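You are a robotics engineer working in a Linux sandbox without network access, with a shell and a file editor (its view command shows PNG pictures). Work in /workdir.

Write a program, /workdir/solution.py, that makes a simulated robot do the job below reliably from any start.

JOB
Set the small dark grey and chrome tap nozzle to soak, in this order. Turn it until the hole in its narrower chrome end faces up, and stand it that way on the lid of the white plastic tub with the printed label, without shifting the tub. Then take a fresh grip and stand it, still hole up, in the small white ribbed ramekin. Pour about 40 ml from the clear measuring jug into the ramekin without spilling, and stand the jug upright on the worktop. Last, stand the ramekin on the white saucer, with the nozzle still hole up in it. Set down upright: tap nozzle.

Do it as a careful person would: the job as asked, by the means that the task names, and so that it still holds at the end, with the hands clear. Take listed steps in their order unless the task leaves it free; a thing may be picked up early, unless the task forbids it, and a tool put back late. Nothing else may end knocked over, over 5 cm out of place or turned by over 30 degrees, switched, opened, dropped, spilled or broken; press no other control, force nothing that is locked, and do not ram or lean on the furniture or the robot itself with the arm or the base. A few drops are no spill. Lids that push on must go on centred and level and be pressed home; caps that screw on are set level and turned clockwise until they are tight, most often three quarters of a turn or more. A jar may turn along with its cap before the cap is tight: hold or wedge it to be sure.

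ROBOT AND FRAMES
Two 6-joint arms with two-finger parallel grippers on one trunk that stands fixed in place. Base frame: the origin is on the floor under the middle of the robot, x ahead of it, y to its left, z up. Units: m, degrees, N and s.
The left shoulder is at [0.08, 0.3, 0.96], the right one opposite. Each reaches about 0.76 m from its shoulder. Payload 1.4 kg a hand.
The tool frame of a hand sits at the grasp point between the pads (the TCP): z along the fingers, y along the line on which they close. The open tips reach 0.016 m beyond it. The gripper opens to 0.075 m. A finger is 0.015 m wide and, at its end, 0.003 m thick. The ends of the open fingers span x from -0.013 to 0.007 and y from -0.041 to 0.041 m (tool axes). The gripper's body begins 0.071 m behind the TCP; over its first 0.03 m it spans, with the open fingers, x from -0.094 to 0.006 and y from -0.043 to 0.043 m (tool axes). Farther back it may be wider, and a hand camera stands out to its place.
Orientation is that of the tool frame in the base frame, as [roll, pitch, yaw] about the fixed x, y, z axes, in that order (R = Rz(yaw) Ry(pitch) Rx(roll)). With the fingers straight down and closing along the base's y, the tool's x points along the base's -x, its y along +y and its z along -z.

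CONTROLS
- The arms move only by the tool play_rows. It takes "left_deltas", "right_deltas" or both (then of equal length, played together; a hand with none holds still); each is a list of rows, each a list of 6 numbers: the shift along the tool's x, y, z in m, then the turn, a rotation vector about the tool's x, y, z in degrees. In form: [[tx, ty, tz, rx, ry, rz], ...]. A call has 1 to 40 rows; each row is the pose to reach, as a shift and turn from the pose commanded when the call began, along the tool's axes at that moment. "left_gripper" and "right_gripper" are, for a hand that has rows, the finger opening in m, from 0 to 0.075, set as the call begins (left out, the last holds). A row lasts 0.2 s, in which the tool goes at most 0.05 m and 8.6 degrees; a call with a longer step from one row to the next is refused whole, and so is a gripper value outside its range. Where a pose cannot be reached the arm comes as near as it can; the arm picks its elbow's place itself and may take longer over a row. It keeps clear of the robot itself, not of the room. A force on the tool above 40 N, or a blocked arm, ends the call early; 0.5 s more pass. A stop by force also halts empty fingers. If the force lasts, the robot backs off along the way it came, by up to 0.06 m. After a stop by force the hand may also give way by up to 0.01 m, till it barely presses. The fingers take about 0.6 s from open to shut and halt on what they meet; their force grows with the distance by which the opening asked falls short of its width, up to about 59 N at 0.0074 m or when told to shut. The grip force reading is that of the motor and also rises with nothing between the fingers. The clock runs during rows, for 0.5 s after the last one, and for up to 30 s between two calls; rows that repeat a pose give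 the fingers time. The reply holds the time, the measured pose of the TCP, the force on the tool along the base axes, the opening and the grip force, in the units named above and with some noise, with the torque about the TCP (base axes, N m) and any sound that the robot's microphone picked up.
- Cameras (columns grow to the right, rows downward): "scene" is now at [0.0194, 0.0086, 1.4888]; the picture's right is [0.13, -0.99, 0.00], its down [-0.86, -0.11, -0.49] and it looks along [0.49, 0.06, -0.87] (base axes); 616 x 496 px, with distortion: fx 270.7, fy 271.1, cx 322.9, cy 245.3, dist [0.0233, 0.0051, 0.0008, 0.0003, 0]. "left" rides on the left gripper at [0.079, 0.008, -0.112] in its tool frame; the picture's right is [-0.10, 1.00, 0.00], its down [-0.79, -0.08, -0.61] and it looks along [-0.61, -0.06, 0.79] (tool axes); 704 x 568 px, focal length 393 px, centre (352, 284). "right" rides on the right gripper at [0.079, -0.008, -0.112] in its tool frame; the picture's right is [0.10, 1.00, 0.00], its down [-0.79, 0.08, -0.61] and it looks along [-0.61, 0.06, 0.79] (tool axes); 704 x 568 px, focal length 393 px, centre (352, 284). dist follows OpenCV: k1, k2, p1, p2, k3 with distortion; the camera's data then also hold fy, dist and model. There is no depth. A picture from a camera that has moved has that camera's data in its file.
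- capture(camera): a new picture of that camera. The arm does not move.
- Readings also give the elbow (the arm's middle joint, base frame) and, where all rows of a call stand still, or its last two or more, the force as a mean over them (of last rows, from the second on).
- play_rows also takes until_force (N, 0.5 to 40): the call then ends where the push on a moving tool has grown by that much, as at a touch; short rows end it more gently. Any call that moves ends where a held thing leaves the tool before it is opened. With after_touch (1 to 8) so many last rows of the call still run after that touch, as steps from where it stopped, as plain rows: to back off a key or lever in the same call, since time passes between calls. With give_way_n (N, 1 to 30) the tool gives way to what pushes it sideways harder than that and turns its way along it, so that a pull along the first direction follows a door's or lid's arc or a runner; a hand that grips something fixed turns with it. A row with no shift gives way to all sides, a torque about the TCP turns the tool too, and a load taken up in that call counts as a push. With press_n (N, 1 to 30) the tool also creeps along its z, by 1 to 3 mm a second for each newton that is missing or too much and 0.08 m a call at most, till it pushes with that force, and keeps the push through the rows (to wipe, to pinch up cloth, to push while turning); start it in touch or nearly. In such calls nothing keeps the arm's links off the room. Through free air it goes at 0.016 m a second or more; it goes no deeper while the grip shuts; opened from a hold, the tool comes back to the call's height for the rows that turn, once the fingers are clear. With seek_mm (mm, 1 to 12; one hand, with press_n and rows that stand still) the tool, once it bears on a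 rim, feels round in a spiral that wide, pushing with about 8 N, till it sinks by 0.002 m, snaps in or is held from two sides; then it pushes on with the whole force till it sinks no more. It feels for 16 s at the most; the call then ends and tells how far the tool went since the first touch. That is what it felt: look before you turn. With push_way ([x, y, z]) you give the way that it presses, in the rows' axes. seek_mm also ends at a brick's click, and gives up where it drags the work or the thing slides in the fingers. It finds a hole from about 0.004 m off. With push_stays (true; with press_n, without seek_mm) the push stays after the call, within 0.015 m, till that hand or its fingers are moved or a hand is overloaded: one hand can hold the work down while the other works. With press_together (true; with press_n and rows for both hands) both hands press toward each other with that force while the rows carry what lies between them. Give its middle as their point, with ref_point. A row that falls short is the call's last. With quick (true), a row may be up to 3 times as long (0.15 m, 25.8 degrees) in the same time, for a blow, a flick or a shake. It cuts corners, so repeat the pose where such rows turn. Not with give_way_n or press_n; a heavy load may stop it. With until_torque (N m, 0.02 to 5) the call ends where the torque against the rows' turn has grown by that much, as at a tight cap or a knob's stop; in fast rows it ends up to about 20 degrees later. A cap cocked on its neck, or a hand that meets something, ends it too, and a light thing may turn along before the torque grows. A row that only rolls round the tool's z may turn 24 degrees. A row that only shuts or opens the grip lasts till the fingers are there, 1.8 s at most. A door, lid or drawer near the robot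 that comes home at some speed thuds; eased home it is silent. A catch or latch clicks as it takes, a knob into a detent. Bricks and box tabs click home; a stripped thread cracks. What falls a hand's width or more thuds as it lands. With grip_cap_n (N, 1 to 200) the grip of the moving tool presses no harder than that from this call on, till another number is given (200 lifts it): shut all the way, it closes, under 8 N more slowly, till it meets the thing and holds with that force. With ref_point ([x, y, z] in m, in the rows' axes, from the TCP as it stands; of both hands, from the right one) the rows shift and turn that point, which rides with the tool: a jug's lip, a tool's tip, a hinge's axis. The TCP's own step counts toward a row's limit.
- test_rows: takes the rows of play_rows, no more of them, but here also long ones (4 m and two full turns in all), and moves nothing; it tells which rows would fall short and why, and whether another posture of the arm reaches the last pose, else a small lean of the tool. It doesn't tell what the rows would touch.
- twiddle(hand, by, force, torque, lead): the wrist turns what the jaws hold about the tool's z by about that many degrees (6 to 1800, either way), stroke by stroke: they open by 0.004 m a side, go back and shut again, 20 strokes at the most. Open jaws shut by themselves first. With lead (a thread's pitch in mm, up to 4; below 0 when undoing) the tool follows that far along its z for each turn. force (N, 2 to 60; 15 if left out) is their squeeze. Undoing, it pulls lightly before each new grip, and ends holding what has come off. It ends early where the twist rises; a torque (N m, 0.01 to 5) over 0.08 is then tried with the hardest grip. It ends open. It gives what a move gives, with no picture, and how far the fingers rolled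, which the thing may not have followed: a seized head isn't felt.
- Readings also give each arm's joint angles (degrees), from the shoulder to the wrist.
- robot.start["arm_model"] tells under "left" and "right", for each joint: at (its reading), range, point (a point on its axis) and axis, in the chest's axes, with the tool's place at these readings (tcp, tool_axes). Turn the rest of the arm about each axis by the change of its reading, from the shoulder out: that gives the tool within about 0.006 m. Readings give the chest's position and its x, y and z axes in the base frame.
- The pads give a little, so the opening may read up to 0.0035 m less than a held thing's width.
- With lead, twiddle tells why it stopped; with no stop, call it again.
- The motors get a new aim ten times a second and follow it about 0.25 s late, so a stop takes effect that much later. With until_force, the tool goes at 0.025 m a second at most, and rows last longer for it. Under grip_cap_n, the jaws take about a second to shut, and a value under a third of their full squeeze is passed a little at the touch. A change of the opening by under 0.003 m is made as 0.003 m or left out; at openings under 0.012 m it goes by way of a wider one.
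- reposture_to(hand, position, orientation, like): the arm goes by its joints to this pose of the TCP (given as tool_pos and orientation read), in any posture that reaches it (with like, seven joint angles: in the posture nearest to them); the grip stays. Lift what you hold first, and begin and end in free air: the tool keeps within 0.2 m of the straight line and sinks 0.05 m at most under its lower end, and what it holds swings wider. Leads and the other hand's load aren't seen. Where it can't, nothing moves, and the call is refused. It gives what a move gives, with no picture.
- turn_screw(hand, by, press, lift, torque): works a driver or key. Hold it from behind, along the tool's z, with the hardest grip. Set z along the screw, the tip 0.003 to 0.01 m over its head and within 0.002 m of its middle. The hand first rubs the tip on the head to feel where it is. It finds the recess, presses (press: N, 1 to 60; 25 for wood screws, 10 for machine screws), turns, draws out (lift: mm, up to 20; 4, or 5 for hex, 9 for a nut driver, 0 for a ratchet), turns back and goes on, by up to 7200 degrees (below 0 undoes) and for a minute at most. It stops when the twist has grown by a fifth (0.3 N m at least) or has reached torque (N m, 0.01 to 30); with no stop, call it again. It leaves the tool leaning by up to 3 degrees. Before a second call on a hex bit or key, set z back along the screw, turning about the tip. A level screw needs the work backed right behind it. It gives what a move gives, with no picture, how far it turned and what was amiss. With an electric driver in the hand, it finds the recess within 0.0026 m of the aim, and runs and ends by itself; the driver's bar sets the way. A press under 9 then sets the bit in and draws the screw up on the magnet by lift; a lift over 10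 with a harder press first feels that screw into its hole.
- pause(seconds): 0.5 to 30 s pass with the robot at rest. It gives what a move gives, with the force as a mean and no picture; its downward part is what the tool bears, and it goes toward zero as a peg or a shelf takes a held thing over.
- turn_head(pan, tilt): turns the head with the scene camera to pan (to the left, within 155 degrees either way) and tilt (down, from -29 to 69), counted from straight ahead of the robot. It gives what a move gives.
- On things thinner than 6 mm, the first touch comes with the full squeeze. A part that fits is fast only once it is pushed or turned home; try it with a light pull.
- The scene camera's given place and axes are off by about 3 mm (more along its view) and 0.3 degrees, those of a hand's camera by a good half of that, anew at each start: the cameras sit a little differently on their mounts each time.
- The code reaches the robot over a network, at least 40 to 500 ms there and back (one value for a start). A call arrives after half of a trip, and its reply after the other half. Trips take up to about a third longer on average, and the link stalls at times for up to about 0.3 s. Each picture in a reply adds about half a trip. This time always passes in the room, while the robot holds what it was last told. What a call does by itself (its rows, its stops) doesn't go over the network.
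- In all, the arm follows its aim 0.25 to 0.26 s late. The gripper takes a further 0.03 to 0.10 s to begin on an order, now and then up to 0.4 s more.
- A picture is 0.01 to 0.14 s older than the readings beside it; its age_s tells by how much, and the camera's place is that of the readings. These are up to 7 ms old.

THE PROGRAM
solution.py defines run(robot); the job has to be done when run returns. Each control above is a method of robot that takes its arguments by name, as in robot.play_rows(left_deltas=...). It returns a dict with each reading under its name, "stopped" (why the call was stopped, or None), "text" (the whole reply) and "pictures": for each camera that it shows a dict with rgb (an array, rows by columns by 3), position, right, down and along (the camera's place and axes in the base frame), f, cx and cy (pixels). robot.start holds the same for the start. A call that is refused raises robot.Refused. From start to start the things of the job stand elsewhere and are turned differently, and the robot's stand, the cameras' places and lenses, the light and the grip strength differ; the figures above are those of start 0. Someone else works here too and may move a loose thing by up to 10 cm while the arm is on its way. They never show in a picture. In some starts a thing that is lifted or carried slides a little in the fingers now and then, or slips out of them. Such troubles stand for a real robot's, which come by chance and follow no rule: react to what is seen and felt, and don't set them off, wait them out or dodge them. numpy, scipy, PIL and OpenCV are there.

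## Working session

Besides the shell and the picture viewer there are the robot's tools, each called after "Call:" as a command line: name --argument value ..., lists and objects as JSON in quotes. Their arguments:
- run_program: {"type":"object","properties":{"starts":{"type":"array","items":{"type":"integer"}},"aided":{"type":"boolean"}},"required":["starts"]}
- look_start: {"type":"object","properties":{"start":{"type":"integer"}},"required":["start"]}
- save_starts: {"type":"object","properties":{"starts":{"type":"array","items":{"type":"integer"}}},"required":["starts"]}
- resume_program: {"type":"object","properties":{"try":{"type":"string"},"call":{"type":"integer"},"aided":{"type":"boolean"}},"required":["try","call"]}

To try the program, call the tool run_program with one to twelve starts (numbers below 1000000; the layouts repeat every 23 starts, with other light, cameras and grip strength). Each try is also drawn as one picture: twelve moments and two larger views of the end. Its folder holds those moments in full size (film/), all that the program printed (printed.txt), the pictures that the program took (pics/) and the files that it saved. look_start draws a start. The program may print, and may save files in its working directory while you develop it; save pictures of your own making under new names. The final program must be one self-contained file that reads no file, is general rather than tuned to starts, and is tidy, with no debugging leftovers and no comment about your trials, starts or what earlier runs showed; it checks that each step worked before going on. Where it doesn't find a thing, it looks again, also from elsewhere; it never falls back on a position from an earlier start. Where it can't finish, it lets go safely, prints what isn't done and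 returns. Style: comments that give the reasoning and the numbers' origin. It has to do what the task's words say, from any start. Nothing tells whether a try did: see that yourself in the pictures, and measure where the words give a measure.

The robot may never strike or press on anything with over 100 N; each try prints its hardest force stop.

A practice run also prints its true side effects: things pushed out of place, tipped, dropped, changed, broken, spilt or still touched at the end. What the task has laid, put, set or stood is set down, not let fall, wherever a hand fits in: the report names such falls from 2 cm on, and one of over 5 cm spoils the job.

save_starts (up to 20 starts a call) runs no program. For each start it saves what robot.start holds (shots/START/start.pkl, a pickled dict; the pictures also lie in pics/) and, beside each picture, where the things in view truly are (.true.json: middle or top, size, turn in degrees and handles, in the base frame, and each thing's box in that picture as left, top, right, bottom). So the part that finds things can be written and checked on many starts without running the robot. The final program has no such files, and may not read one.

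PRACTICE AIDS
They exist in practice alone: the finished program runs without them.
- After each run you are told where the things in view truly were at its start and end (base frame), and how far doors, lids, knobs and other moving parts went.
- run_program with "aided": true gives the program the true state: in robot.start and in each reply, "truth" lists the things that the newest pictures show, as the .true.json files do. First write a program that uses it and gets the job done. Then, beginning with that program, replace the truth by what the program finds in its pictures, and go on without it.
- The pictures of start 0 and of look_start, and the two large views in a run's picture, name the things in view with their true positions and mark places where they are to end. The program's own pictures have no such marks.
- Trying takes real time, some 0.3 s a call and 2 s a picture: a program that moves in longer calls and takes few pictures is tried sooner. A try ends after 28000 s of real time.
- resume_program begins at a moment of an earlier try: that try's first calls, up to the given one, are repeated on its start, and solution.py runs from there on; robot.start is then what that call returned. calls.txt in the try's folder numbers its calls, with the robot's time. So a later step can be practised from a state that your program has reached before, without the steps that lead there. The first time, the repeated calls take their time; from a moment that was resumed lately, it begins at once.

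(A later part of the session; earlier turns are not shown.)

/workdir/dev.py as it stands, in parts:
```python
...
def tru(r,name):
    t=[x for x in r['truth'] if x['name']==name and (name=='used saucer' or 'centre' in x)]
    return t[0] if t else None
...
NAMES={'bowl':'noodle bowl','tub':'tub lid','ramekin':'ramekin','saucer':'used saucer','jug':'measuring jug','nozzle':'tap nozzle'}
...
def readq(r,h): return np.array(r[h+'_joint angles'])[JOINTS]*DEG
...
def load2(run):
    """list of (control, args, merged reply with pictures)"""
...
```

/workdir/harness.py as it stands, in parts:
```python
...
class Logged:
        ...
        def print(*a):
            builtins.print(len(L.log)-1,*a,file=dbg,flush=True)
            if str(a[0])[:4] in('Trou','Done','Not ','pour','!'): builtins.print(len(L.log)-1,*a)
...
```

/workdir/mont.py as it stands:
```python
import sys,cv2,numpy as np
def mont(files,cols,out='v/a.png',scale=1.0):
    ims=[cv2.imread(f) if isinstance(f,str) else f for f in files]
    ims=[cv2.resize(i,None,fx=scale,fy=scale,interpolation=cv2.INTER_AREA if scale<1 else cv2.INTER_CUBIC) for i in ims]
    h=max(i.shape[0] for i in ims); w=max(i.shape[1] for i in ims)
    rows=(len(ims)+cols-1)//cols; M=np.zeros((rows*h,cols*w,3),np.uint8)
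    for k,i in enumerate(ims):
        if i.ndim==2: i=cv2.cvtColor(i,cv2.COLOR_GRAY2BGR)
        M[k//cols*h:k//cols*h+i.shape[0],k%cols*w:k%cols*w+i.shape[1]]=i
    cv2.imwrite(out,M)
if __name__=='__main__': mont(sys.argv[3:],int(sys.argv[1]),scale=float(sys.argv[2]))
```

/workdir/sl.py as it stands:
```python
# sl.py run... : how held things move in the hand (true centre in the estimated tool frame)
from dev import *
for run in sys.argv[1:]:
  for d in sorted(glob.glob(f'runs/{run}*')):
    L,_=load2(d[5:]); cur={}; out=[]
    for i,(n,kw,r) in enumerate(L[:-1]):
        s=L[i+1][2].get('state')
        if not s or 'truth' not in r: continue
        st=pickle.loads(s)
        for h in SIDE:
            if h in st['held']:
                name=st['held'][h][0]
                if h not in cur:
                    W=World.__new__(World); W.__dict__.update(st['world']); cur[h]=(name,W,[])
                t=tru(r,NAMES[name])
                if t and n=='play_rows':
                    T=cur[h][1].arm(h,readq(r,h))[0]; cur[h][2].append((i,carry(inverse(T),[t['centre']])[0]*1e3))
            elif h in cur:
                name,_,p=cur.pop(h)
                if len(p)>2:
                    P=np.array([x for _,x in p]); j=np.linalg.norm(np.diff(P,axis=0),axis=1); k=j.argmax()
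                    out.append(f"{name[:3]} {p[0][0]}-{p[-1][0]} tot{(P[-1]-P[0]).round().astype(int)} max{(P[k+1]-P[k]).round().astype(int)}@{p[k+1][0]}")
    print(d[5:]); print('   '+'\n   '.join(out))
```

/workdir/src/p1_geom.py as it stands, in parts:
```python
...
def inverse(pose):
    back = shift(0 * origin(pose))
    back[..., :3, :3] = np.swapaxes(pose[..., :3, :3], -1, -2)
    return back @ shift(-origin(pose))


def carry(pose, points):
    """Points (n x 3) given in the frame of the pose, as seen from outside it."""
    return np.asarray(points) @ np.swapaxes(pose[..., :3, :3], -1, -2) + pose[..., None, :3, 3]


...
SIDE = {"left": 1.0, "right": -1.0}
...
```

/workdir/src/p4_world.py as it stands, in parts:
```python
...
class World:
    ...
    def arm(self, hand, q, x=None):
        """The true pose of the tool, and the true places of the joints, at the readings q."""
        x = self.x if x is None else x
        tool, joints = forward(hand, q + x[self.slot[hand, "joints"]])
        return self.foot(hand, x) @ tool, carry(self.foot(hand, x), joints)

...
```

Call:
run_program --starts '[118,119,120,121,122,123,124,125]' --aided true

```text
start 118: the program ran to its end; ended at 499 s after 246 calls; force stops 0; side effects: none; picture: runs/025_start118/film.png
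truly, at the start (base frame, m): tap nozzle middle [0.555, -0.302, 0.876], turned 159.0 degrees; tub lid middle [0.438, -0.038, 0.936], turned -75.0 degrees; ramekin top [0.444, 0.13, 0.858], turned -57.0 degrees; measuring jug middle [0.463, 0.309, 0.922], turned 20.0 degrees; ramekin middle [0.444, 0.13, 0.873], turned -57.0 degrees; right worktop top [0.72, -0.15, 0.85], turned -90.0 degrees; used saucer top [0.66, 0.028, 0.856], turned 0.0 degrees; noodle bowl middle [0.55, -0.3, 0.892], turned -90.0 degrees; scouring paste tub middle [0.438, -0.038, 0.896], turned -75.0 degrees; mug middle [0.695, 0.42, 0.897], turned 145.0 degrees; top drawer middle [0.674, 0.25, 0.734], slid to 0.0 (shut 0.0, open 0.575); left food cupboard door middle [0.429, -0.251, 0.486], turned to 0.0 degrees (shut 0.0, open 108.0); tumbler middle [0.715, 0.325, 0.896], turned -90.0 degrees; sink plug middle [0.688, 0.533, 0.865], turned -90.0 degrees; teaspoon middle [0.685, 0.205, 0.857], turned -68.0 degrees
truly, at the end (base frame, m): tap nozzle middle [0.661, 0.03, 0.893], turned -23.0 degrees; tub lid middle [0.438, -0.038, 0.936], turned -75.0 degrees; ramekin top [0.659, 0.029, 0.864], turned -61.0 degrees; measuring jug middle [0.451, 0.318, 0.922], turned 98.0 degrees; ramekin middle [0.659, 0.029, 0.879], turned -61.0 degrees; right worktop top [0.72, -0.15, 0.85], turned -90.0 degrees; used saucer top [0.66, 0.028, 0.856], turned 0.0 degrees
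truly, parts that move: top drawer slides from 0 (shut) to 575 (open) mm: 0 at the start, 0 to 0 on the way, 0 at the end; left food cupboard door turns from 0 (shut) to 108 (open) degrees: 0 at the start, 0 to 0 on the way, 0 at the end; kettle switch turns from 0 (shut) to 14 (open) degrees: 0 at the start, 0 to 0 on the way, 0 at the end; kettle lid turns from 0 (shut) to 82 (open) degrees: -0 at the start, -0 to -0 on the way, -0 at the end; kitchen scale tare button slides from 0 (shut) to 2 (open) mm: -0 at the start, -0 to -0 on the way, -0 at the end; second drawer slides from 0 (shut) to 575 (open) mm: 0 at the start, 0 to 0 on the way, 0 at the end
68 Trouble (stand the nozzle in the ramekin): the nozzle slipped out of the right hand.
215 poured 42.04800000000005 jug:[0.451, 0.318, 0.922] y98 t0
246 Done.

start 119: the program ran to its end; ended at 539 s after 230 calls; force stops 0; side effects: none; picture: runs/025_start119/film.png
truly, at the start (base frame, m): tap nozzle middle [0.555, -0.302, 0.876], turned 159.0 degrees; tub lid middle [0.443, -0.069, 0.936], turned -71.0 degrees; ramekin top [0.549, 0.118, 0.858], turned 86.0 degrees; measuring jug middle [0.474, 0.292, 0.922], turned -33.0 degrees; ramekin middle [0.549, 0.118, 0.873], turned 86.0 degrees; right worktop top [0.72, -0.15, 0.85], turned -90.0 degrees; used saucer top [0.655, -0.065, 0.856], turned 111.0 degrees; noodle bowl middle [0.55, -0.3, 0.892], turned -90.0 degrees; scouring paste tub middle [0.443, -0.069, 0.896], turned -71.0 degrees; teaspoon middle [0.685, 0.205, 0.857], turned -68.0 degrees; top drawer middle [0.674, 0.25, 0.734], slid to 0.0 (shut 0.0, open 0.575); left food cupboard door middle [0.429, -0.251, 0.486], turned to 0.0 degrees (shut 0.0, open 108.0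); saucer middle [0.655, -0.065, 0.86], turned 111.0 degrees; tumbler middle [0.715, 0.325, 0.896], turned -90.0 degrees; mug middle [0.695, 0.42, 0.897], turned 145.0 degrees
truly, at the end (base frame, m): tap nozzle middle [0.659, -0.065, 0.893], turned -59.0 degrees; tub lid middle [0.443, -0.069, 0.936], turned -71.0 degrees; ramekin top [0.656, -0.065, 0.864], turned 85.0 degrees; measuring jug middle [0.47, 0.312, 0.922], turned 68.0 degrees; ramekin middle [0.656, -0.065, 0.879], turned 85.0 degrees; right worktop top [0.72, -0.15, 0.85], turned -90.0 degrees; used saucer top [0.655, -0.065, 0.856], turned 111.0 degrees
truly, parts that move: top drawer slides from 0 (shut) to 575 (open) mm: 0 at the start, 0 to 0 on the way, 0 at the end; left food cupboard door turns from 0 (shut) to 108 (open) degrees: 0 at the start, 0 to 0 on the way, 0 at the end; kettle switch turns from 0 (shut) to 14 (open) degrees: 0 at the start, 0 to 0 on the way, 0 at the end; kettle lid turns from 0 (shut) to 82 (open) degrees: -0 at the start, -0 to -0 on the way, -0 at the end; kitchen scale tare button slides from 0 (shut) to 2 (open) mm: -0 at the start, -0 to -0 on the way, -0 at the end; second drawer slides from 0 (shut) to 575 (open) mm: 0 at the start, 0 to 0 on the way, 0 at the end
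198 poured 37.24800000000005 jug:[0.47, 0.312, 0.922] y68 t0
230 Done.

start 120: the program ran to its end; ended at 641 s after 290 calls; force stops 0; side effects: measuring jug tipped; spilled 138 ml or g; teaspoon was pushed out of place; measuring jug was dropped, not set down; something was spilt; picture: runs/025_start120/film.png
truly, at the start (base frame, m): tap nozzle middle [0.555, -0.302, 0.876], turned 159.0 degrees; tub lid middle [0.418, -0.032, 0.936], turned -178.0 degrees; ramekin top [0.552, 0.063, 0.858], turned 160.0 degrees; measuring jug middle [0.496, 0.259, 0.922], turned -100.0 degrees; ramekin middle [0.552, 0.063, 0.873], turned 160.0 degrees; right worktop top [0.72, -0.15, 0.85], turned -90.0 degrees; used saucer top [0.685, -0.087, 0.856], turned 4.0 degrees; noodle bowl middle [0.55, -0.3, 0.892], turned -90.0 degrees; scouring paste tub middle [0.418, -0.032, 0.896], turned -178.0 degrees; top drawer middle [0.674, 0.25, 0.734], slid to 0.0 (shut 0.0, open 0.575); teaspoon middle [0.685, 0.205, 0.857], turned -68.0 degrees; tumbler middle [0.715, 0.325, 0.896], turned -90.0 degrees; mug middle [0.695, 0.42, 0.897], turned 145.0 degrees; left food cupboard door middle [0.429, -0.251, 0.486], turned to 0.0 degrees (shut 0.0, open 108.0); saucer middle [0.685, -0.087, 0.86], turned 4.0 degrees; sink plug middle [0.688, 0.533, 0.865], turned -90.0 degrees
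truly, at the end (base frame, m): tap nozzle middle [0.554, 0.059, 0.887], turned 73.0 degrees; tub lid middle [0.418, -0.032, 0.936], turned -178.0 degrees; ramekin top [0.552, 0.063, 0.858], turned 160.0 degrees; measuring jug middle [0.669, 0.126, 0.898], turned 3.0 degrees; ramekin middle [0.552, 0.063, 0.873], turned 160.0 degrees; right worktop top [0.72, -0.15, 0.85], turned -90.0 degrees; used saucer top [0.685, -0.087, 0.856], turned 4.0 degrees
truly, parts that move: top drawer slides from 0 (shut) to 575 (open) mm: 0 at the start, 0 to 0 on the way, 0 at the end; left food cupboard door turns from 0 (shut) to 108 (open) degrees: 0 at the start, 0 to 0 on the way, 0 at the end; kettle switch turns from 0 (shut) to 14 (open) degrees: 0 at the start, 0 to 0 on the way, 0 at the end; kettle lid turns from 0 (shut) to 82 (open) degrees: -0 at the start, -0 to -0 on the way, -0 at the end; kitchen scale tare button slides from 0 (shut) to 2 (open) mm: -0 at the start, -0 to -0 on the way, -0 at the end; electric pot heat dial turns from 210 (shut) to 0 (open) degrees: 210 at the start, 210 to 210 on the way, 210 at the end; second drawer slides from 0 (shut) to 575 (open) mm: 0 at the start, 0 to 0 on the way, 0 at the end
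35 Trouble (stand the nozzle hole up on the tub's lid): the nozzle slipped out of the right hand.
208 Trouble (pour 40 ml into the ramekin and stand the jug up): the jug slipped out of the left hand.
232 Trouble (pour 40 ml into the ramekin and stand the jug up): can't find the jug.
254 Trouble (pour 40 ml into the ramekin and stand the jug up): can't find the jug.
273 Trouble (pour 40 ml into the ramekin and stand the jug up): can't find the jug.
289 Trouble (pour 40 ml into the ramekin and stand the jug up): can't find the jug.
290 Not done: pour 40 ml into the ramekin and stand the jug up; stand the ramekin on the saucer; check the result.

start 121: the program ran to its end; ended at 525 s after 213 calls; force stops 0; side effects: none; picture: runs/025_start121/film.png
truly, at the start (base frame, m): tap nozzle middle [0.555, -0.302, 0.876], turned 159.0 degrees; tub lid middle [0.453, -0.133, 0.936], turned -89.0 degrees; ramekin top [0.456, 0.061, 0.858], turned 51.0 degrees; measuring jug middle [0.48, 0.291, 0.922], turned 107.0 degrees; ramekin middle [0.456, 0.061, 0.873], turned 51.0 degrees; right worktop top [0.72, -0.15, 0.85], turned -90.0 degrees; used saucer top [0.66, -0.096, 0.856], turned 7.0 degrees; scouring paste tub middle [0.453, -0.133, 0.896], turned -89.0 degrees; noodle bowl middle [0.55, -0.3, 0.892], turned -90.0 degrees; top drawer middle [0.674, 0.25, 0.734], slid to 0.0 (shut 0.0, open 0.575); teaspoon middle [0.685, 0.205, 0.857], turned -68.0 degrees; saucer middle [0.66, -0.096, 0.86], turned 7.0 degrees; tumbler middle [0.715, 0.325, 0.896], turned -90.0 degrees; mug middle [0.695, 0.42, 0.897], turned 145.0 degrees; left food cupboard door middle [0.429, -0.251, 0.486], turned to 0.0 degrees (shut 0.0, open 108.0); sink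 plug middle [0.688, 0.533, 0.865], turned -90.0 degrees
truly, at the end (base frame, m): tap nozzle middle [0.665, -0.091, 0.893], turned -49.0 degrees; tub lid middle [0.453, -0.133, 0.936], turned -89.0 degrees; ramekin top [0.661, -0.096, 0.864], turned 48.0 degrees; measuring jug middle [0.482, 0.294, 0.922], turned 105.0 degrees; ramekin middle [0.661, -0.096, 0.879], turned 48.0 degrees; right worktop top [0.72, -0.15, 0.85], turned -90.0 degrees; used saucer top [0.66, -0.096, 0.856], turned 7.0 degrees
truly, parts that move: top drawer slides from 0 (shut) to 575 (open) mm: 0 at the start, 0 to 0 on the way, 0 at the end; left food cupboard door turns from 0 (shut) to 108 (open) degrees: 0 at the start, 0 to 0 on the way, 0 at the end; kettle switch turns from 0 (shut) to 14 (open) degrees: 0 at the start, 0 to 0 on the way, 0 at the end; kettle lid turns from 0 (shut) to 82 (open) degrees: -0 at the start, -0 to -0 on the way, -0 at the end; kitchen scale tare button slides from 0 (shut) to 2 (open) mm: -0 at the start, -0 to -0 on the way, -0 at the end; second drawer slides from 0 (shut) to 575 (open) mm: 0 at the start, 0 to 0 on the way, 0 at the end
179 poured 48.76800000000006 jug:[0.482, 0.294, 0.922] y105 t0
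213 Done.

start 122: the program ran to its end; ended at 491 s after 233 calls; force stops 0; side effects: none; picture: runs/025_start122/film.png
truly, at the start (base frame, m): tap nozzle middle [0.555, -0.402, 0.876], turned 159.0 degrees; tub lid middle [0.485, -0.18, 0.936], turned 73.0 degrees; ramekin top [0.452, -0.045, 0.858], turned -160.0 degrees; measuring jug middle [0.482, 0.192, 0.922], turned -25.0 degrees; ramekin middle [0.452, -0.045, 0.873], turned -160.0 degrees; right worktop top [0.72, -0.25, 0.85], turned -90.0 degrees; used saucer top [0.732, -0.176, 0.856], turned -37.0 degrees; noodle bowl middle [0.55, -0.4, 0.892], turned -90.0 degrees; rice bowl middle [0.52, -0.81, 0.884], turned -90.0 degrees; mug middle [0.695, 0.32, 0.897], turned 145.0 degrees; sink plug middle [0.688, 0.433, 0.865], turned -90.0 degrees; tumbler middle [0.715, 0.225, 0.896], turned -90.0 degrees; top drawer middle [0.674, 0.15, 0.734], slid to 0.0 (shut 0.0, open 0.575); teaspoon middle [0.685, 0.105, 0.857], turned -68.0 degrees; scouring paste tub middle [0.485, -0.18, 0.896], turned 73.0 degrees
truly, at the end (base frame, m): tap nozzle middle [0.734, -0.175, 0.895], turned -60.0 degrees; tub lid middle [0.485, -0.18, 0.936], turned 73.0 degrees; ramekin top [0.736, -0.177, 0.866], turned -153.0 degrees; measuring jug middle [0.471, 0.217, 0.922], turned 75.0 degrees; ramekin middle [0.735, -0.177, 0.881], turned -153.0 degrees; right worktop top [0.72, -0.25, 0.85], turned -90.0 degrees; used saucer top [0.732, -0.176, 0.856], turned -37.0 degrees
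truly, parts that move: top drawer slides from 0 (shut) to 575 (open) mm: 0 at the start, 0 to 0 on the way, 0 at the end; kettle switch turns from 0 (shut) to 14 (open) degrees: 0 at the start, 0 to 0 on the way, 0 at the end; kettle lid turns from 0 (shut) to 82 (open) degrees: -0 at the start, -0 to -0 on the way, -0 at the end; electric pot heat dial turns from 210 (shut) to 0 (open) degrees: 210 at the start, 210 to 210 on the way, 210 at the end; kitchen scale tare button slides from 0 (shut) to 2 (open) mm: -0 at the start, -0 to -0 on the way, -0 at the end; second drawer slides from 0 (shut) to 575 (open) mm: 0 at the start, 0 to 0 on the way, 0 at the end
202 poured 43.00800000000005 jug:[0.471, 0.217, 0.922] y75 t0
233 Done.

start 123: the program ran to its end; ended at 457 s after 207 calls; force stops 0; side effects: none; picture: runs/025_start123/film.png
truly, at the start (base frame, m): tap nozzle middle [0.505, -0.352, 0.876], turned 159.0 degrees; tub lid middle [0.432, -0.135, 0.936], turned -167.0 degrees; ramekin top [0.434, -0.01, 0.858], turned 18.0 degrees; measuring jug middle [0.441, 0.333, 0.922], turned 58.0 degrees; ramekin middle [0.434, -0.01, 0.873], turned 18.0 degrees; right worktop top [0.67, -0.2, 0.85], turned -90.0 degrees; used saucer top [0.606, -0.025, 0.856], turned -176.0 degrees; teaspoon middle [0.635, 0.155, 0.857], turned -68.0 degrees; tumbler middle [0.665, 0.275, 0.896], turned -90.0 degrees; top drawer middle [0.624, 0.2, 0.734], slid to 0.0 (shut 0.0, open 0.575); mug middle [0.645, 0.37, 0.897], turned 145.0 degrees; saucer middle [0.606, -0.025, 0.86], turned -176.0 degrees; rice bowl middle [0.47, -0.76, 0.884], turned -90.0 degrees; noodle bowl middle [0.5, -0.35, 0.892], turned -90.0 degrees; second drawer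 middle [0.624, 0.2, 0.6], slid to 0.0 (shut 0.0, open 0.575); scouring paste tub middle [0.432, -0.135, 0.896], turned -167.0 degrees
truly, at the end (base frame, m): tap nozzle middle [0.609, -0.024, 0.893], turned -58.0 degrees; tub lid middle [0.432, -0.135, 0.936], turned -168.0 degrees; ramekin top [0.605, -0.027, 0.864], turned 17.0 degrees; measuring jug middle [0.438, 0.331, 0.922], turned 56.0 degrees; ramekin middle [0.605, -0.027, 0.879], turned 17.0 degrees; right worktop top [0.67, -0.2, 0.85], turned -90.0 degrees; used saucer top [0.605, -0.025, 0.856], turned -176.0 degrees
truly, parts that move: top drawer slides from 0 (shut) to 575 (open) mm: 0 at the start, 0 to 0 on the way, 0 at the end; second drawer slides from 0 (shut) to 575 (open) mm: 0 at the start, 0 to 0 on the way, 0 at the end; right food cupboard door turns from 0 (shut) to 108 (open) degrees: 0 at the start, 0 to 0 on the way, 0 at the end; kettle switch turns from 0 (shut) to 14 (open) degrees: 0 at the start, 0 to 0 on the way, 0 at the end; kettle lid turns from 0 (shut) to 82 (open) degrees: -0 at the start, -0 to -0 on the way, -0 at the end; kitchen scale tare button slides from 0 (shut) to 2 (open) mm: -0 at the start, -0 to -0 on the way, -0 at the end
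174 poured 41.08800000000005 jug:[0.438, 0.331, 0.922] y56 t0
207 Done.

start 124: the program ran to its end; ended at 779 s after 313 calls; force stops 0; side effects: none; picture: runs/025_start124/film.png
truly, at the start (base frame, m): tap nozzle middle [0.505, -0.302, 0.876], turned 159.0 degrees; tub lid middle [0.468, -0.109, 0.936], turned -10.0 degrees; ramekin top [0.478, 0.028, 0.858], turned 28.0 degrees; measuring jug middle [0.408, 0.275, 0.922], turned -126.0 degrees; ramekin middle [0.478, 0.028, 0.873], turned 28.0 degrees; right worktop top [0.67, -0.15, 0.85], turned -90.0 degrees; used saucer top [0.63, 0.0, 0.856], turned -90.0 degrees; tumbler middle [0.665, 0.325, 0.896], turned -90.0 degrees; mug middle [0.645, 0.42, 0.897], turned 145.0 degrees; teaspoon middle [0.635, 0.205, 0.857], turned -68.0 degrees; noodle bowl middle [0.5, -0.3, 0.892], turned -90.0 degrees; top drawer middle [0.624, 0.25, 0.734], slid to 0.0 (shut 0.0, open 0.575); scouring paste tub middle [0.468, -0.109, 0.896], turned -10.0 degrees; sink plug middle [0.638, 0.533, 0.865], turned -90.0 degrees; second drawer middle [0.624, 0.25, 0.6], slid to 0.0 (shut 0.0, open 0.575); saucer middle [0.63, 0.0, 0.86], turned -90.0 degrees
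truly, at the end (base frame, m): tap nozzle middle [0.63, 0.002, 0.893], turned -61.0 degrees; tub lid middle [0.468, -0.109, 0.936], turned -10.0 degrees; ramekin top [0.63, 0.001, 0.864], turned 30.0 degrees; measuring jug middle [0.408, 0.306, 0.922], turned 130.0 degrees; ramekin middle [0.63, 0.001, 0.879], turned 30.0 degrees; right worktop top [0.67, -0.15, 0.85], turned -90.0 degrees; used saucer top [0.63, 0.0, 0.856], turned -90.0 degrees
truly, parts that move: top drawer slides from 0 (shut) to 575 (open) mm: 0 at the start, 0 to 0 on the way, 0 at the end; second drawer slides from 0 (shut) to 575 (open) mm: 0 at the start, 0 to 0 on the way, 0 at the end; left food cupboard door turns from 0 (shut) to 108 (open) degrees: 0 at the start, 0 to 0 on the way, 0 at the end; kettle switch turns from 0 (shut) to 14 (open) degrees: 0 at the start, 0 to 0 on the way, 0 at the end; kitchen scale tare button slides from 0 (shut) to 2 (open) mm: -0 at the start, -0 to -0 on the way, -0 at the end; kettle lid turns from 0 (shut) to 82 (open) degrees: -0 at the start, -0 to -0 on the way, -0 at the end; electric pot heat dial turns from 210 (shut) to 0 (open) degrees: 210 at the start, 210 to 210 on the way, 210 at the end
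205 poured 40.12800000000005 jug:[0.408, 0.306, 0.922] y130 t0
308 Trouble (check the result): can't find the nozzle.
313 Done.

start 125: the program ran to its end; ended at 547 s after 226 calls; force stops 0; side effects: none; picture: runs/025_start125/film.png
truly, at the start (base frame, m): tap nozzle middle [0.555, -0.302, 0.876], turned 159.0 degrees; tub lid middle [0.424, -0.049, 0.936], turned -8.0 degrees; ramekin top [0.428, 0.068, 0.858], turned 98.0 degrees; measuring jug middle [0.486, 0.221, 0.922], turned -157.0 degrees; ramekin middle [0.428, 0.068, 0.873], turned 98.0 degrees; right worktop top [0.72, -0.15, 0.85], turned -90.0 degrees; used saucer top [0.661, -0.03, 0.856], turned -95.0 degrees; noodle bowl middle [0.55, -0.3, 0.892], turned -90.0 degrees; scouring paste tub middle [0.424, -0.049, 0.896], turned -8.0 degrees; top drawer middle [0.674, 0.25, 0.734], slid to 0.0 (shut 0.0, open 0.575); teaspoon middle [0.685, 0.205, 0.857], turned -68.0 degrees; tumbler middle [0.715, 0.325, 0.896], turned -90.0 degrees; mug middle [0.695, 0.42, 0.897], turned 145.0 degrees; left food cupboard door middle [0.429, -0.251, 0.486], turned to 0.0 degrees (shut 0.0, open 108.0); saucer middle [0.661, -0.03, 0.86], turned -95.0 degrees; sink plug middle [0.688, 0.533, 0.865], turned -90.0 degrees
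truly, at the end (base frame, m): tap nozzle middle [0.663, -0.026, 0.893], turned -58.0 degrees; tub lid middle [0.424, -0.049, 0.936], turned -8.0 degrees; ramekin top [0.663, -0.029, 0.864], turned 103.0 degrees; measuring jug middle [0.488, 0.245, 0.922], turned 110.0 degrees; ramekin middle [0.663, -0.029, 0.879], turned 103.0 degrees; right worktop top [0.72, -0.15, 0.85], turned -90.0 degrees; used saucer top [0.662, -0.029, 0.856], turned -95.0 degrees
truly, parts that move: top drawer slides from 0 (shut) to 575 (open) mm: 0 at the start, 0 to 0 on the way, 0 at the end; left food cupboard door turns from 0 (shut) to 108 (open) degrees: 0 at the start, 0 to 0 on the way, 0 at the end; kettle switch turns from 0 (shut) to 14 (open) degrees: 0 at the start, 0 to 0 on the way, 0 at the end; kettle lid turns from 0 (shut) to 82 (open) degrees: -0 at the start, -0 to -0 on the way, -0 at the end; kitchen scale tare button slides from 0 (shut) to 2 (open) mm: -0 at the start, -0 to -0 on the way, -0 at the end; electric pot heat dial turns from 210 (shut) to 0 (open) degrees: 210 at the start, 210 to 210 on the way, 210 at the end; second drawer slides from 0 (shut) to 575 (open) mm: 0 at the start, 0 to 0 on the way, 0 at the end
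196 poured 38.20800000000005 jug:[0.488, 0.245, 0.922] y110 t0
226 Done.
```

```bash
cd /workdir; awk '$1>=150 && $1<=212' runs/025_start120/dbg.txt | cut -c1-220; sed -n '195,212p' runs/025_start120/calls.txt | cut -c1-200; python sl.py 025_start120
```

```text
151   hold jug [-0.65   -1.2506  0.9495] [-0.611   0.2918  0.6559] 0.27
151   hold wide [ 0.2791 -5.1089  9.6444] [-1.7691  2.2356  2.077 ] 0.91
154    dry (np.float64(25.750000000000014), np.float64(0.01113735969405146), array([], dtype=float64)) jug true-est [ 1. -0. -1.] tilt 48 est 48.1
190    t428.7 tilt 66.0 0.0 ml flow 0.0 (np.float64(19.25000000000001), np.float64(0.007117625868128623), array([], dtype=float64))
192    t432.5 tilt 66.5 0.0 ml flow 0.0 (np.float64(12.000000000000004), np.float64(0.011786756933195813), array([], dtype=float64))
194    t434.8 tilt 67.0 7.5 ml flow 4.2 (np.float64(13.750000000000005), np.float64(0.03908978835191495), array([13.75]))
196    t436.6 tilt 67.5 7.5 ml flow 0.0 (np.float64(13.000000000000005), np.float64(0.07267530628022152), array([13.]))
198    t439.0 tilt 68.0 17.1 ml flow 2.6 (np.float64(16.250000000000007), np.float64(0.04580524131817679), array([16.25]))
200    t442.7 tilt 68.5 24.8 ml flow 2.3 (np.float64(18.25000000000001), np.float64(0.0828917288131288), array([18.25]))
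202    t446.0 tilt 68.9 31.5 ml flow 2.9 (np.float64(20.00000000000001), np.float64(0.09971938970963598), array([20.]))
204    t448.3 tilt 68.9 36.3 ml flow 2.3 (np.float64(21.25000000000001), np.float64(0.10632866619389775), array([21.25]))
207    halt 41.08800000000005
207    end jug true-est [ 2. -0.  0.] tilt 64 est 64.1
208 Trouble (pour 40 ml into the ramekin and stand the jug up): the jug slipped out of the left hand.
195 439.0 s play_rows
196 439.3 s capture
197 442.7 s play_rows
198 443.1 s capture
199 446.0 s play_rows
200 446.3 s capture
201 448.3 s play_rows
202 448.6 s capture
203 450.4 s play_rows
204 450.8 s capture
205 453.2 s play_rows
206 454.8 s pause
207 455.2 s capture
208 458.6 s play_rows
209 461.1 s play_rows
210 463.6 s play_rows
211 470.9 s play_rows
212 474.7 s play_rows
025_start120
   noz 49-60 tot[-4 14 -5] max[ 5 10 -2]@52
   noz 83-91 tot[ 3 -3 -2] max[ 2 -4  0]@89
   jug 117-124 tot[-2  9  5] max[-3  6  3]@119
   jug 141-205 tot[ 2  3 17] max[ 3  1 10]@149
```

View /workdir/runs/025_start120/film.png

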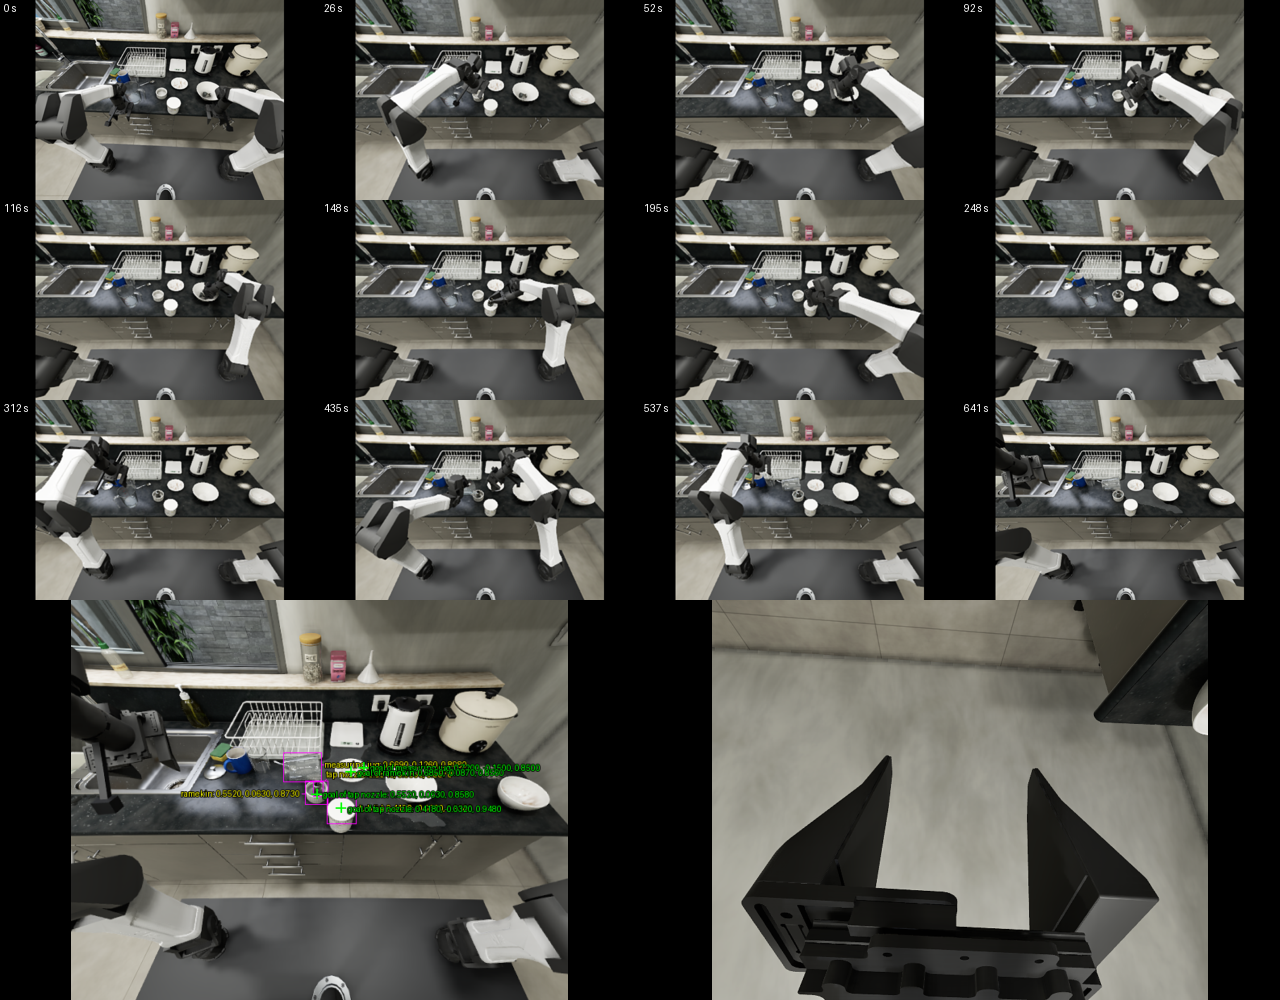

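```bash
cd /workdir; cat > t74.py <<'E'
from dev import *
L,_=load2(sys.argv[1])
for i in range(int(sys.argv[2]),int(sys.argv[3])):
    n,kw,r=L[i]; h=sys.argv[4]; t=tru(r,NAMES[sys.argv[5]])
    print(i,n,len(kw.get(h+'_deltas',[])),r['time'],r.get('stopped'),r[h+'_finger_gap'],r[h+'_gripper_force'],r[h+'_force'],r[h+'_tool_pos'],r[h+'_orientation'],t and (t['centre'],t['yaw'],t['tilt']),[ (k,r[k]) for k in r if 'sound' in k or 'heard' in k])
E
python t74.py 025_start120 203 211 left jug;  python t74.py 025_start120 138 154 left jug; cat sl.py; python sl.py 025_start118
```

```text
203 play_rows 1 450.4 None 0.0078 51.5 [1.5, 0.1, -1.3] [0.5383, 0.2051, 1.0624] [98.9, 24.5, 99.9] ([0.555, 0.174, 0.976], 73.0, 69) []
204 capture 0 450.4 None 0.0078 51.5 [1.5, 0.1, -1.3] [0.5383, 0.2051, 1.0624] [98.9, 24.5, 99.9] ([0.555, 0.174, 0.976], 73.0, 69) []
205 play_rows 3 453.2 None 0.0078 51.3 [5.5, -2.3, -3.2] [0.5383, 0.2162, 1.0531] [101.0, 29.2, 101.3] ([0.554, 0.177, 0.969], 74.0, 64) []
206 pause 0 454.8 None 0.0078 50.9 [3.8, -2.2, -4.0] [0.5383, 0.2164, 1.0529] [101.1, 29.2, 101.3] ([0.554, 0.177, 0.969], 74.0, 64) []
207 capture 0 454.8 None 0.0078 50.9 [3.8, -2.2, -4.0] [0.5383, 0.2164, 1.0529] [101.1, 29.2, 101.3] ([0.554, 0.177, 0.969], 74.0, 64) []
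208 play_rows 24 458.6 stopped in row 5 (left hand): the held thing left the tool; the commanded pose is now the measured one 0.0 38.2 [-0.6, -0.6, 0.1] [0.5488, 0.2292, 1.0687] [100.8, 39.6, 100.6] ([0.669, 0.126, 0.898], 3.0, 86) []
209 play_rows 8 461.1 None 0.0 38.8 [3.8, 0.0, 0.9] [0.4997, 0.2252, 1.0774] [100.8, 39.9, 100.4] ([0.669, 0.126, 0.898], 3.0, 86) []
210 play_rows 0 463.6 None 0.0 38.4 [2.6, -0.4, 0.0] [0.4997, 0.2252, 1.0773] [100.8, 39.9, 100.4] ([0.669, 0.126, 0.898], 3.0, 86) []
138 capture 0 327.9 None 0.0302 0.0 [-0.7, 0.8, -0.4] [0.3927, 0.3046, 0.941] [-171.9, 64.3, -132.8] ([0.488, 0.285, 0.922], 131.0, 0) []
139 play_rows 9 331.8 None 0.0302 0.2 [-1.4, -0.9, 0.5] [0.4045, 0.318, 0.9327] [-172.7, 64.5, -133.3] ([0.488, 0.285, 0.922], 131.0, 0) []
140 play_rows 12 335.0 None 0.0302 0.0 [-4.0, -0.4, 0.0] [0.4267, 0.337, 0.923] [-172.1, 65.1, -132.7] ([0.488, 0.285, 0.922], 131.0, 0) []
141 play_rows 2 336.5 None 0.0096 51.1 [-2.6, -0.2, 0.8] [0.4293, 0.3367, 0.9255] [-170.4, 65.6, -131.3] ([0.49, 0.282, 0.923], 130.0, 1) []
142 play_rows 0 344.5 None 0.0096 50.8 [-4.5, 0.6, 0.6] [0.4299, 0.3357, 0.9257] [-170.2, 65.6, -131.3] ([0.491, 0.282, 0.923], 130.0, 1) []
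143 pause 0 346.1 None 0.0096 50.7 [-2.2, 0.4, 0.6] [0.4299, 0.3359, 0.9257] [-170.1, 65.6, -131.2] ([0.491, 0.282, 0.923], 130.0, 1) []
144 capture 0 346.1 None 0.0096 50.7 [-2.2, 0.4, 0.6] [0.4299, 0.3359, 0.9257] [-170.1, 65.6, -131.2] ([0.491, 0.282, 0.923], 130.0, 1) []
145 play_rows 20 351.8 None 0.0093 51.4 [0.0, 0.2, -6.7] [0.4297, 0.3365, 0.9525] [-171.3, 65.2, -132.5] ([0.489, 0.282, 0.947], 130.0, 2) []
146 play_rows 22 369.2 None 0.0093 50.7 [-5.2, -1.3, -3.6] [0.5686, 0.3062, 0.9596] [-177.9, 68.4, 169.0] ([0.566, 0.223, 0.949], 78.0, 2) []
147 pause 0 370.7 None 0.0093 51.2 [-4.6, -1.2, -2.9] [0.5686, 0.3063, 0.9597] [-177.9, 68.4, 169.0] ([0.566, 0.223, 0.949], 78.0, 2) []
148 capture 0 370.7 None 0.0093 51.2 [-4.6, -1.2, -2.9] [0.5686, 0.3063, 0.9597] [-177.9, 68.4, 169.0] ([0.566, 0.223, 0.949], 78.0, 2) []
149 play_rows 20 376.6 None 0.0081 50.7 [2.7, 0.4, -2.4] [0.5552, 0.2397, 1.0429] [109.4, 40.8, 107.2] ([0.566, 0.187, 0.968], 75.0, 50) []
150 pause 0 378.1 None 0.0081 51.1 [3.6, -0.9, -2.4] [0.5551, 0.2396, 1.0429] [109.4, 40.8, 107.2] ([0.566, 0.187, 0.968], 75.0, 50) []
151 capture 0 378.1 None 0.0081 51.1 [3.6, -0.9, -2.4] [0.5551, 0.2396, 1.0429] [109.4, 40.8, 107.2] ([0.566, 0.187, 0.968], 75.0, 50) []
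152 play_rows 5 383.9 None 0.0081 51.0 [4.2, -2.4, -1.1] [0.5478, 0.2415, 1.0456] [110.2, 43.0, 105.8] ([0.556, 0.184, 0.972], 74.0, 48) []
153 play_rows 3 385.4 None 0.0081 50.7 [5.9, -2.8, -3.8] [0.5472, 0.2418, 1.0478] [109.4, 43.4, 105.3] ([0.557, 0.184, 0.975], 75.0, 48) []
# sl.py run... : how held things move in the hand (true centre in the estimated tool frame)
from dev import *
for run in sys.argv[1:]:
  for d in sorted(glob.glob(f'runs/{run}*')):
    L,_=load2(d[5:]); cur={}; out=[]
    for i,(n,kw,r) in enumerate(L[:-1]):
        s=L[i+1][2].get('state')
        if not s or 'truth' not in r: continue
        st=pickle.loads(s)
        for h in SIDE:
            if h in st['held']:
                name=st['held'][h][0]
                if h not in cur:
                    W=World.__new__(World); W.__dict__.update(st['world']); cur[h]=(name,W,[])
                t=tru(r,NAMES[name])
                if t and n=='play_rows':
                    T=cur[h][1].arm(h,readq(r,h))[0]; cur[h][2].append((i,carry(inverse(T),[t['centre']])[0]*1e3))
            elif h in cur:
                name,_,p=cur.pop(h)
                if len(p)>2:
                    P=np.array([x for _,x in p]); j=np.linalg.norm(np.diff(P,axis=0),axis=1); k=j.argmax()
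                    out.append(f"{name[:3]} {p[0][0]}-{p[-1][0]} tot{(P[-1]-P[0]).round().astype(int)} max{(P[k+1]-P[k]).round().astype(int)}@{p[k+1][0]}")
    print(d[5:]); print('   '+'\n   '.join(out))
025_start118
   noz 34-45 tot[-3  4  7] max[0 2 4]@36
   noz 81-91 tot[ 3 -2  1] max[ 3 -4  1]@83
   jug 116-121 tot[ 3 -9  2] max[ 2 -8 -1]@118
   jug 138-206 tot[7 0 0] max[7 0 1]@142
   ram 228-238 tot[ 5 -3  5] max[ 3 -3  3]@231
```

```bash
cd /workdir; cat > t75.py <<'E'
# all sudden shifts of held things in the tool frame
from dev import *
for d in sorted(glob.glob('runs/019*')+glob.glob('runs/023*')+glob.glob('runs/025*')+sum([glob.glob('runs/'+a+'*') for a in sys.argv[1:]],[])):
    L,_=load2(d[5:]); cur={}; out=[]
    for i,(n,kw,r) in enumerate(L[:-1]):
        s=L[i+1][2].get('state')
        if not s or 'truth' not in r: continue
        st=pickle.loads(s)
        if n=='play_rows' and 'left the tool' in (r.get('stopped') or ''): out.append(f"OUT@{i}({r['stopped'][11:17]} of {len(kw.get('left_deltas',kw.get('right_deltas')))})")
        for h in SIDE:
            if h in st['held']:
                name=st['held'][h][0]
                if h not in cur:
                    W=World.__new__(World); W.__dict__.update(st['world']); cur[h]=[name,W,None,i]
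                t=tru(r,NAMES[name])
                if t and n=='play_rows':
                    T=cur[h][1].arm(h,readq(r,h))[0]; p=carry(inverse(T),[t['centre']])[0]*1e3; g=r[h+'_finger_gap']*1e3
                    if cur[h][2] is not None and np.linalg.norm((p-cur[h][2][0])[[0,2]])>5.5:
                        out.append(f"{name[:3]}{'R' if g<6 and name=='jug' else ''}@{i}(+{i-cur[h][3]}){(p-cur[h][2][0]).round().astype(int)} g{cur[h][2][1]:.1f}>{g:.1f} down{(-T[2,:3]).round(1)}")
                    cur[h][2]=p,g
            else: cur.pop(h,None)
    if out: print(d[5:8],d[-3:],' | '.join(out))
E
python t75.py; python t74.py 025_start120 29 37 right nozzle | cut -c1-260;  python t74.py 025_start118 63 70 right nozzle| cut -c1-260
```

```text
019 100 noz@56(+2)[3 3 5] g32.0>32.0 down[-0.7  0.2  0.7]
019 101 jug@162(+51)[ 7 -3  4] g9.3>9.3 down[0.9 0.  0.4]
019 104 ram@195(+1)[4 2 4] g7.8>7.0 down[0.8 0.  0.6]
019 105 jug@96(+5)[ 6 -8 -5] g9.4>9.4 down[0.9 0.  0.4]
023 109 noz@27(+2)[-1  3  9] g31.6>31.1 down[-0.7  0.2  0.6] | jug@136(+14)[ 2 -1  5] g9.5>9.2 down[ 0.6 -0.7  0.3] | jug@187(+65)[ 4 -2 14] g8.9>8.1 down[0.9 0.1 0.4]
023 111 jug@176(+66)[6 0 2] g9.5>9.5 down[0.9 0.  0.4] | jug@180(+70)[4 0 3] g9.5>9.5 down[0.9 0.  0.4]
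023 114 ram@205(+1)[2 1 7] g8.7>7.3 down[0.8 0.  0.6]
023 115 OUT@26(row 8  of 8) | noz@43(+1)[ 1 -1 18] g31.5>31.2 down[0.6 0.  0.8] | jug@142(+5)[18 -6  4] g9.5>9.5 down[0.9 0.  0.4] | jug@202(+65)[ 9 -2  5] g9.5>9.5 down[0.9 0.1 0.4]
023 116 ram@206(+1)[5 1 4] g8.5>7.7 down[0.8 0.  0.6]
023 117 OUT@57(row 10 of 24)
025 118 OUT@68(row 9  of 10) | jug@142(+4)[7 0 1] g9.6>9.6 down[0.9 0.  0.4]
025 119 noz@36(+2)[6 2 1] g31.4>31.4 down[-0.7  0.2  0.7] | jugR@98(+2)[-6 -2  3] g3.4>3.4 down[ 0.4 -0.   0.9]
025 120 OUT@35(row 8  of 8) | noz@51(+2)[-7  4 -5] g31.9>31.6 down[ 0.3 -0.7  0.7] | jug@149(+8)[ 3  1 10] g9.3>8.1 down[ 0.6 -0.7  0.3] | OUT@208(row 5  of 24)
025 121 jug@166(+68)[ 3 -1  5] g9.5>9.5 down[0.9 0.  0.4] | jug@167(+69)[ 9  2 -3] g9.5>9.5 down[0.9 0.  0.4]
025 122 noz@40(+3)[-5  1  3] g30.9>30.6 down[-0.9 -0.   0.4]
025 123 noz@35(+2)[1 5 6] g31.5>31.5 down[-0.8  0.2  0.6]
025 124 jugR@99(+2)[  6 -10   0] g4.6>4.6 down[0.4 0.  0.9] | jug@192(+69)[ 7 -1  4] g9.4>9.4 down[0.9 0.  0.4]
29 pause 0 73.5 None 0.0441 0.1 [-0.1, 0.7, 1.9] [0.5456, -0.3476, 0.9347] [-164.2, 22.8, -86.7] ([0.555, -0.302, 0.876], 159.0, 95) []
30 capture 0 73.5 None 0.0441 0.1 [-0.1, 0.7, 1.9] [0.5456, -0.3476, 0.9347] [-164.2, 22.8, -86.7] ([0.555, -0.302, 0.876], 159.0, 95) []
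31 play_rows 10 77.1 None 0.0441 0.0 [-0.5, -0.9, 1.2] [0.5486, -0.3383, 0.9136] [-164.7, 23.2, -87.3] ([0.555, -0.302, 0.876], 159.0, 95) []
32 play_rows 3 78.6 None 0.0441 0.0 [-5.6, 0.5, -1.1] [0.5495, -0.338, 0.9164] [-164.9, 23.2, -87.0] ([0.555, -0.302, 0.876], 159.0, 95) []
33 play_rows 12 81.8 None 0.0441 0.0 [-1.2, -0.5, 1.7] [0.555, -0.3255, 0.89] [-164.5, 23.4, -86.7] ([0.555, -0.302, 0.876], 159.0, 95) []
34 play_rows 2 83.5 None 0.0313 39.2 [-5.4, 0.5, -0.7] [0.555, -0.3255, 0.8872] [-164.5, 23.2, -86.7] ([0.555, -0.302, 0.876], 159.0, 95) []
35 play_rows 8 86.0 stopped in row 8 (right hand): the held thing left the tool; the commanded pose is now the measured one 0.0139 0.0 [0.7, -0.1, -0.3] [0.548, -0.3414, 0.924] [-164.2, 22.7, -86.4] ([0.554, -0.303, 0.876], 157.0, 95) []
36 play_rows 8 88.4 None 0.0 9.6 [-3.0, 1.6, -2.0] [0.5378, -0.3623, 0.9669] [-164.6, 22.4, -86.6] ([0.554, -0.303, 0.876], 157.0, 95) []
63 play_rows 3 134.7 None 0.0439 0.1 [2.9, 1.6, 2.0] [0.4174, -0.0472, 1.0317] [-179.3, 42.6, -152.8] ([0.439, -0.04, 0.974], -63.0, 0) []
64 play_rows 13 137.9 None 0.0439 0.1 [-2.7, -0.8, 0.0] [0.431, -0.041, 1.003] [-178.4, 41.5, -152.3] ([0.439, -0.04, 0.974], -63.0, 0) []
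65 play_rows 5 139.4 None 0.0439 0.1 [-2.5, -1.0, -0.9] [0.4345, -0.0392, 1.006] [-178.7, 42.3, -152.3] ([0.439, -0.04, 0.974], -63.0, 0) []
66 play_rows 5 141.0 None 0.0439 0.0 [3.5, 2.0, 0.7] [0.4356, -0.0389, 1.0144] [-179.0, 43.3, -152.9] ([0.439, -0.04, 0.974], -63.0, 0) []
67 play_rows 2 142.6 None 0.0319 36.1 [1.9, 2.3, 0.2] [0.435, -0.0396, 1.0138] [-179.1, 43.2, -152.9] ([0.439, -0.041, 0.974], -63.0, 0) []
68 play_rows 10 145.6 stopped in row 9 (right hand): the held thing left the tool; the commanded pose is now the measured one 0.0 21.1 [-0.7, -1.2, -1.1] [0.4363, -0.0384, 1.0377] [-179.4, 43.7, -153.2] ([0.439, -0.042, 0.974], -65.0, 0) []
69 play_rows 8 147.8 None 0.0 21.5 [0.1, 0.4, -0.4] [0.4085, -0.0546, 1.0747] [-179.6, 43.5, -153.2] ([0.439, -0.042, 0.974], -65.0, 0) []
```

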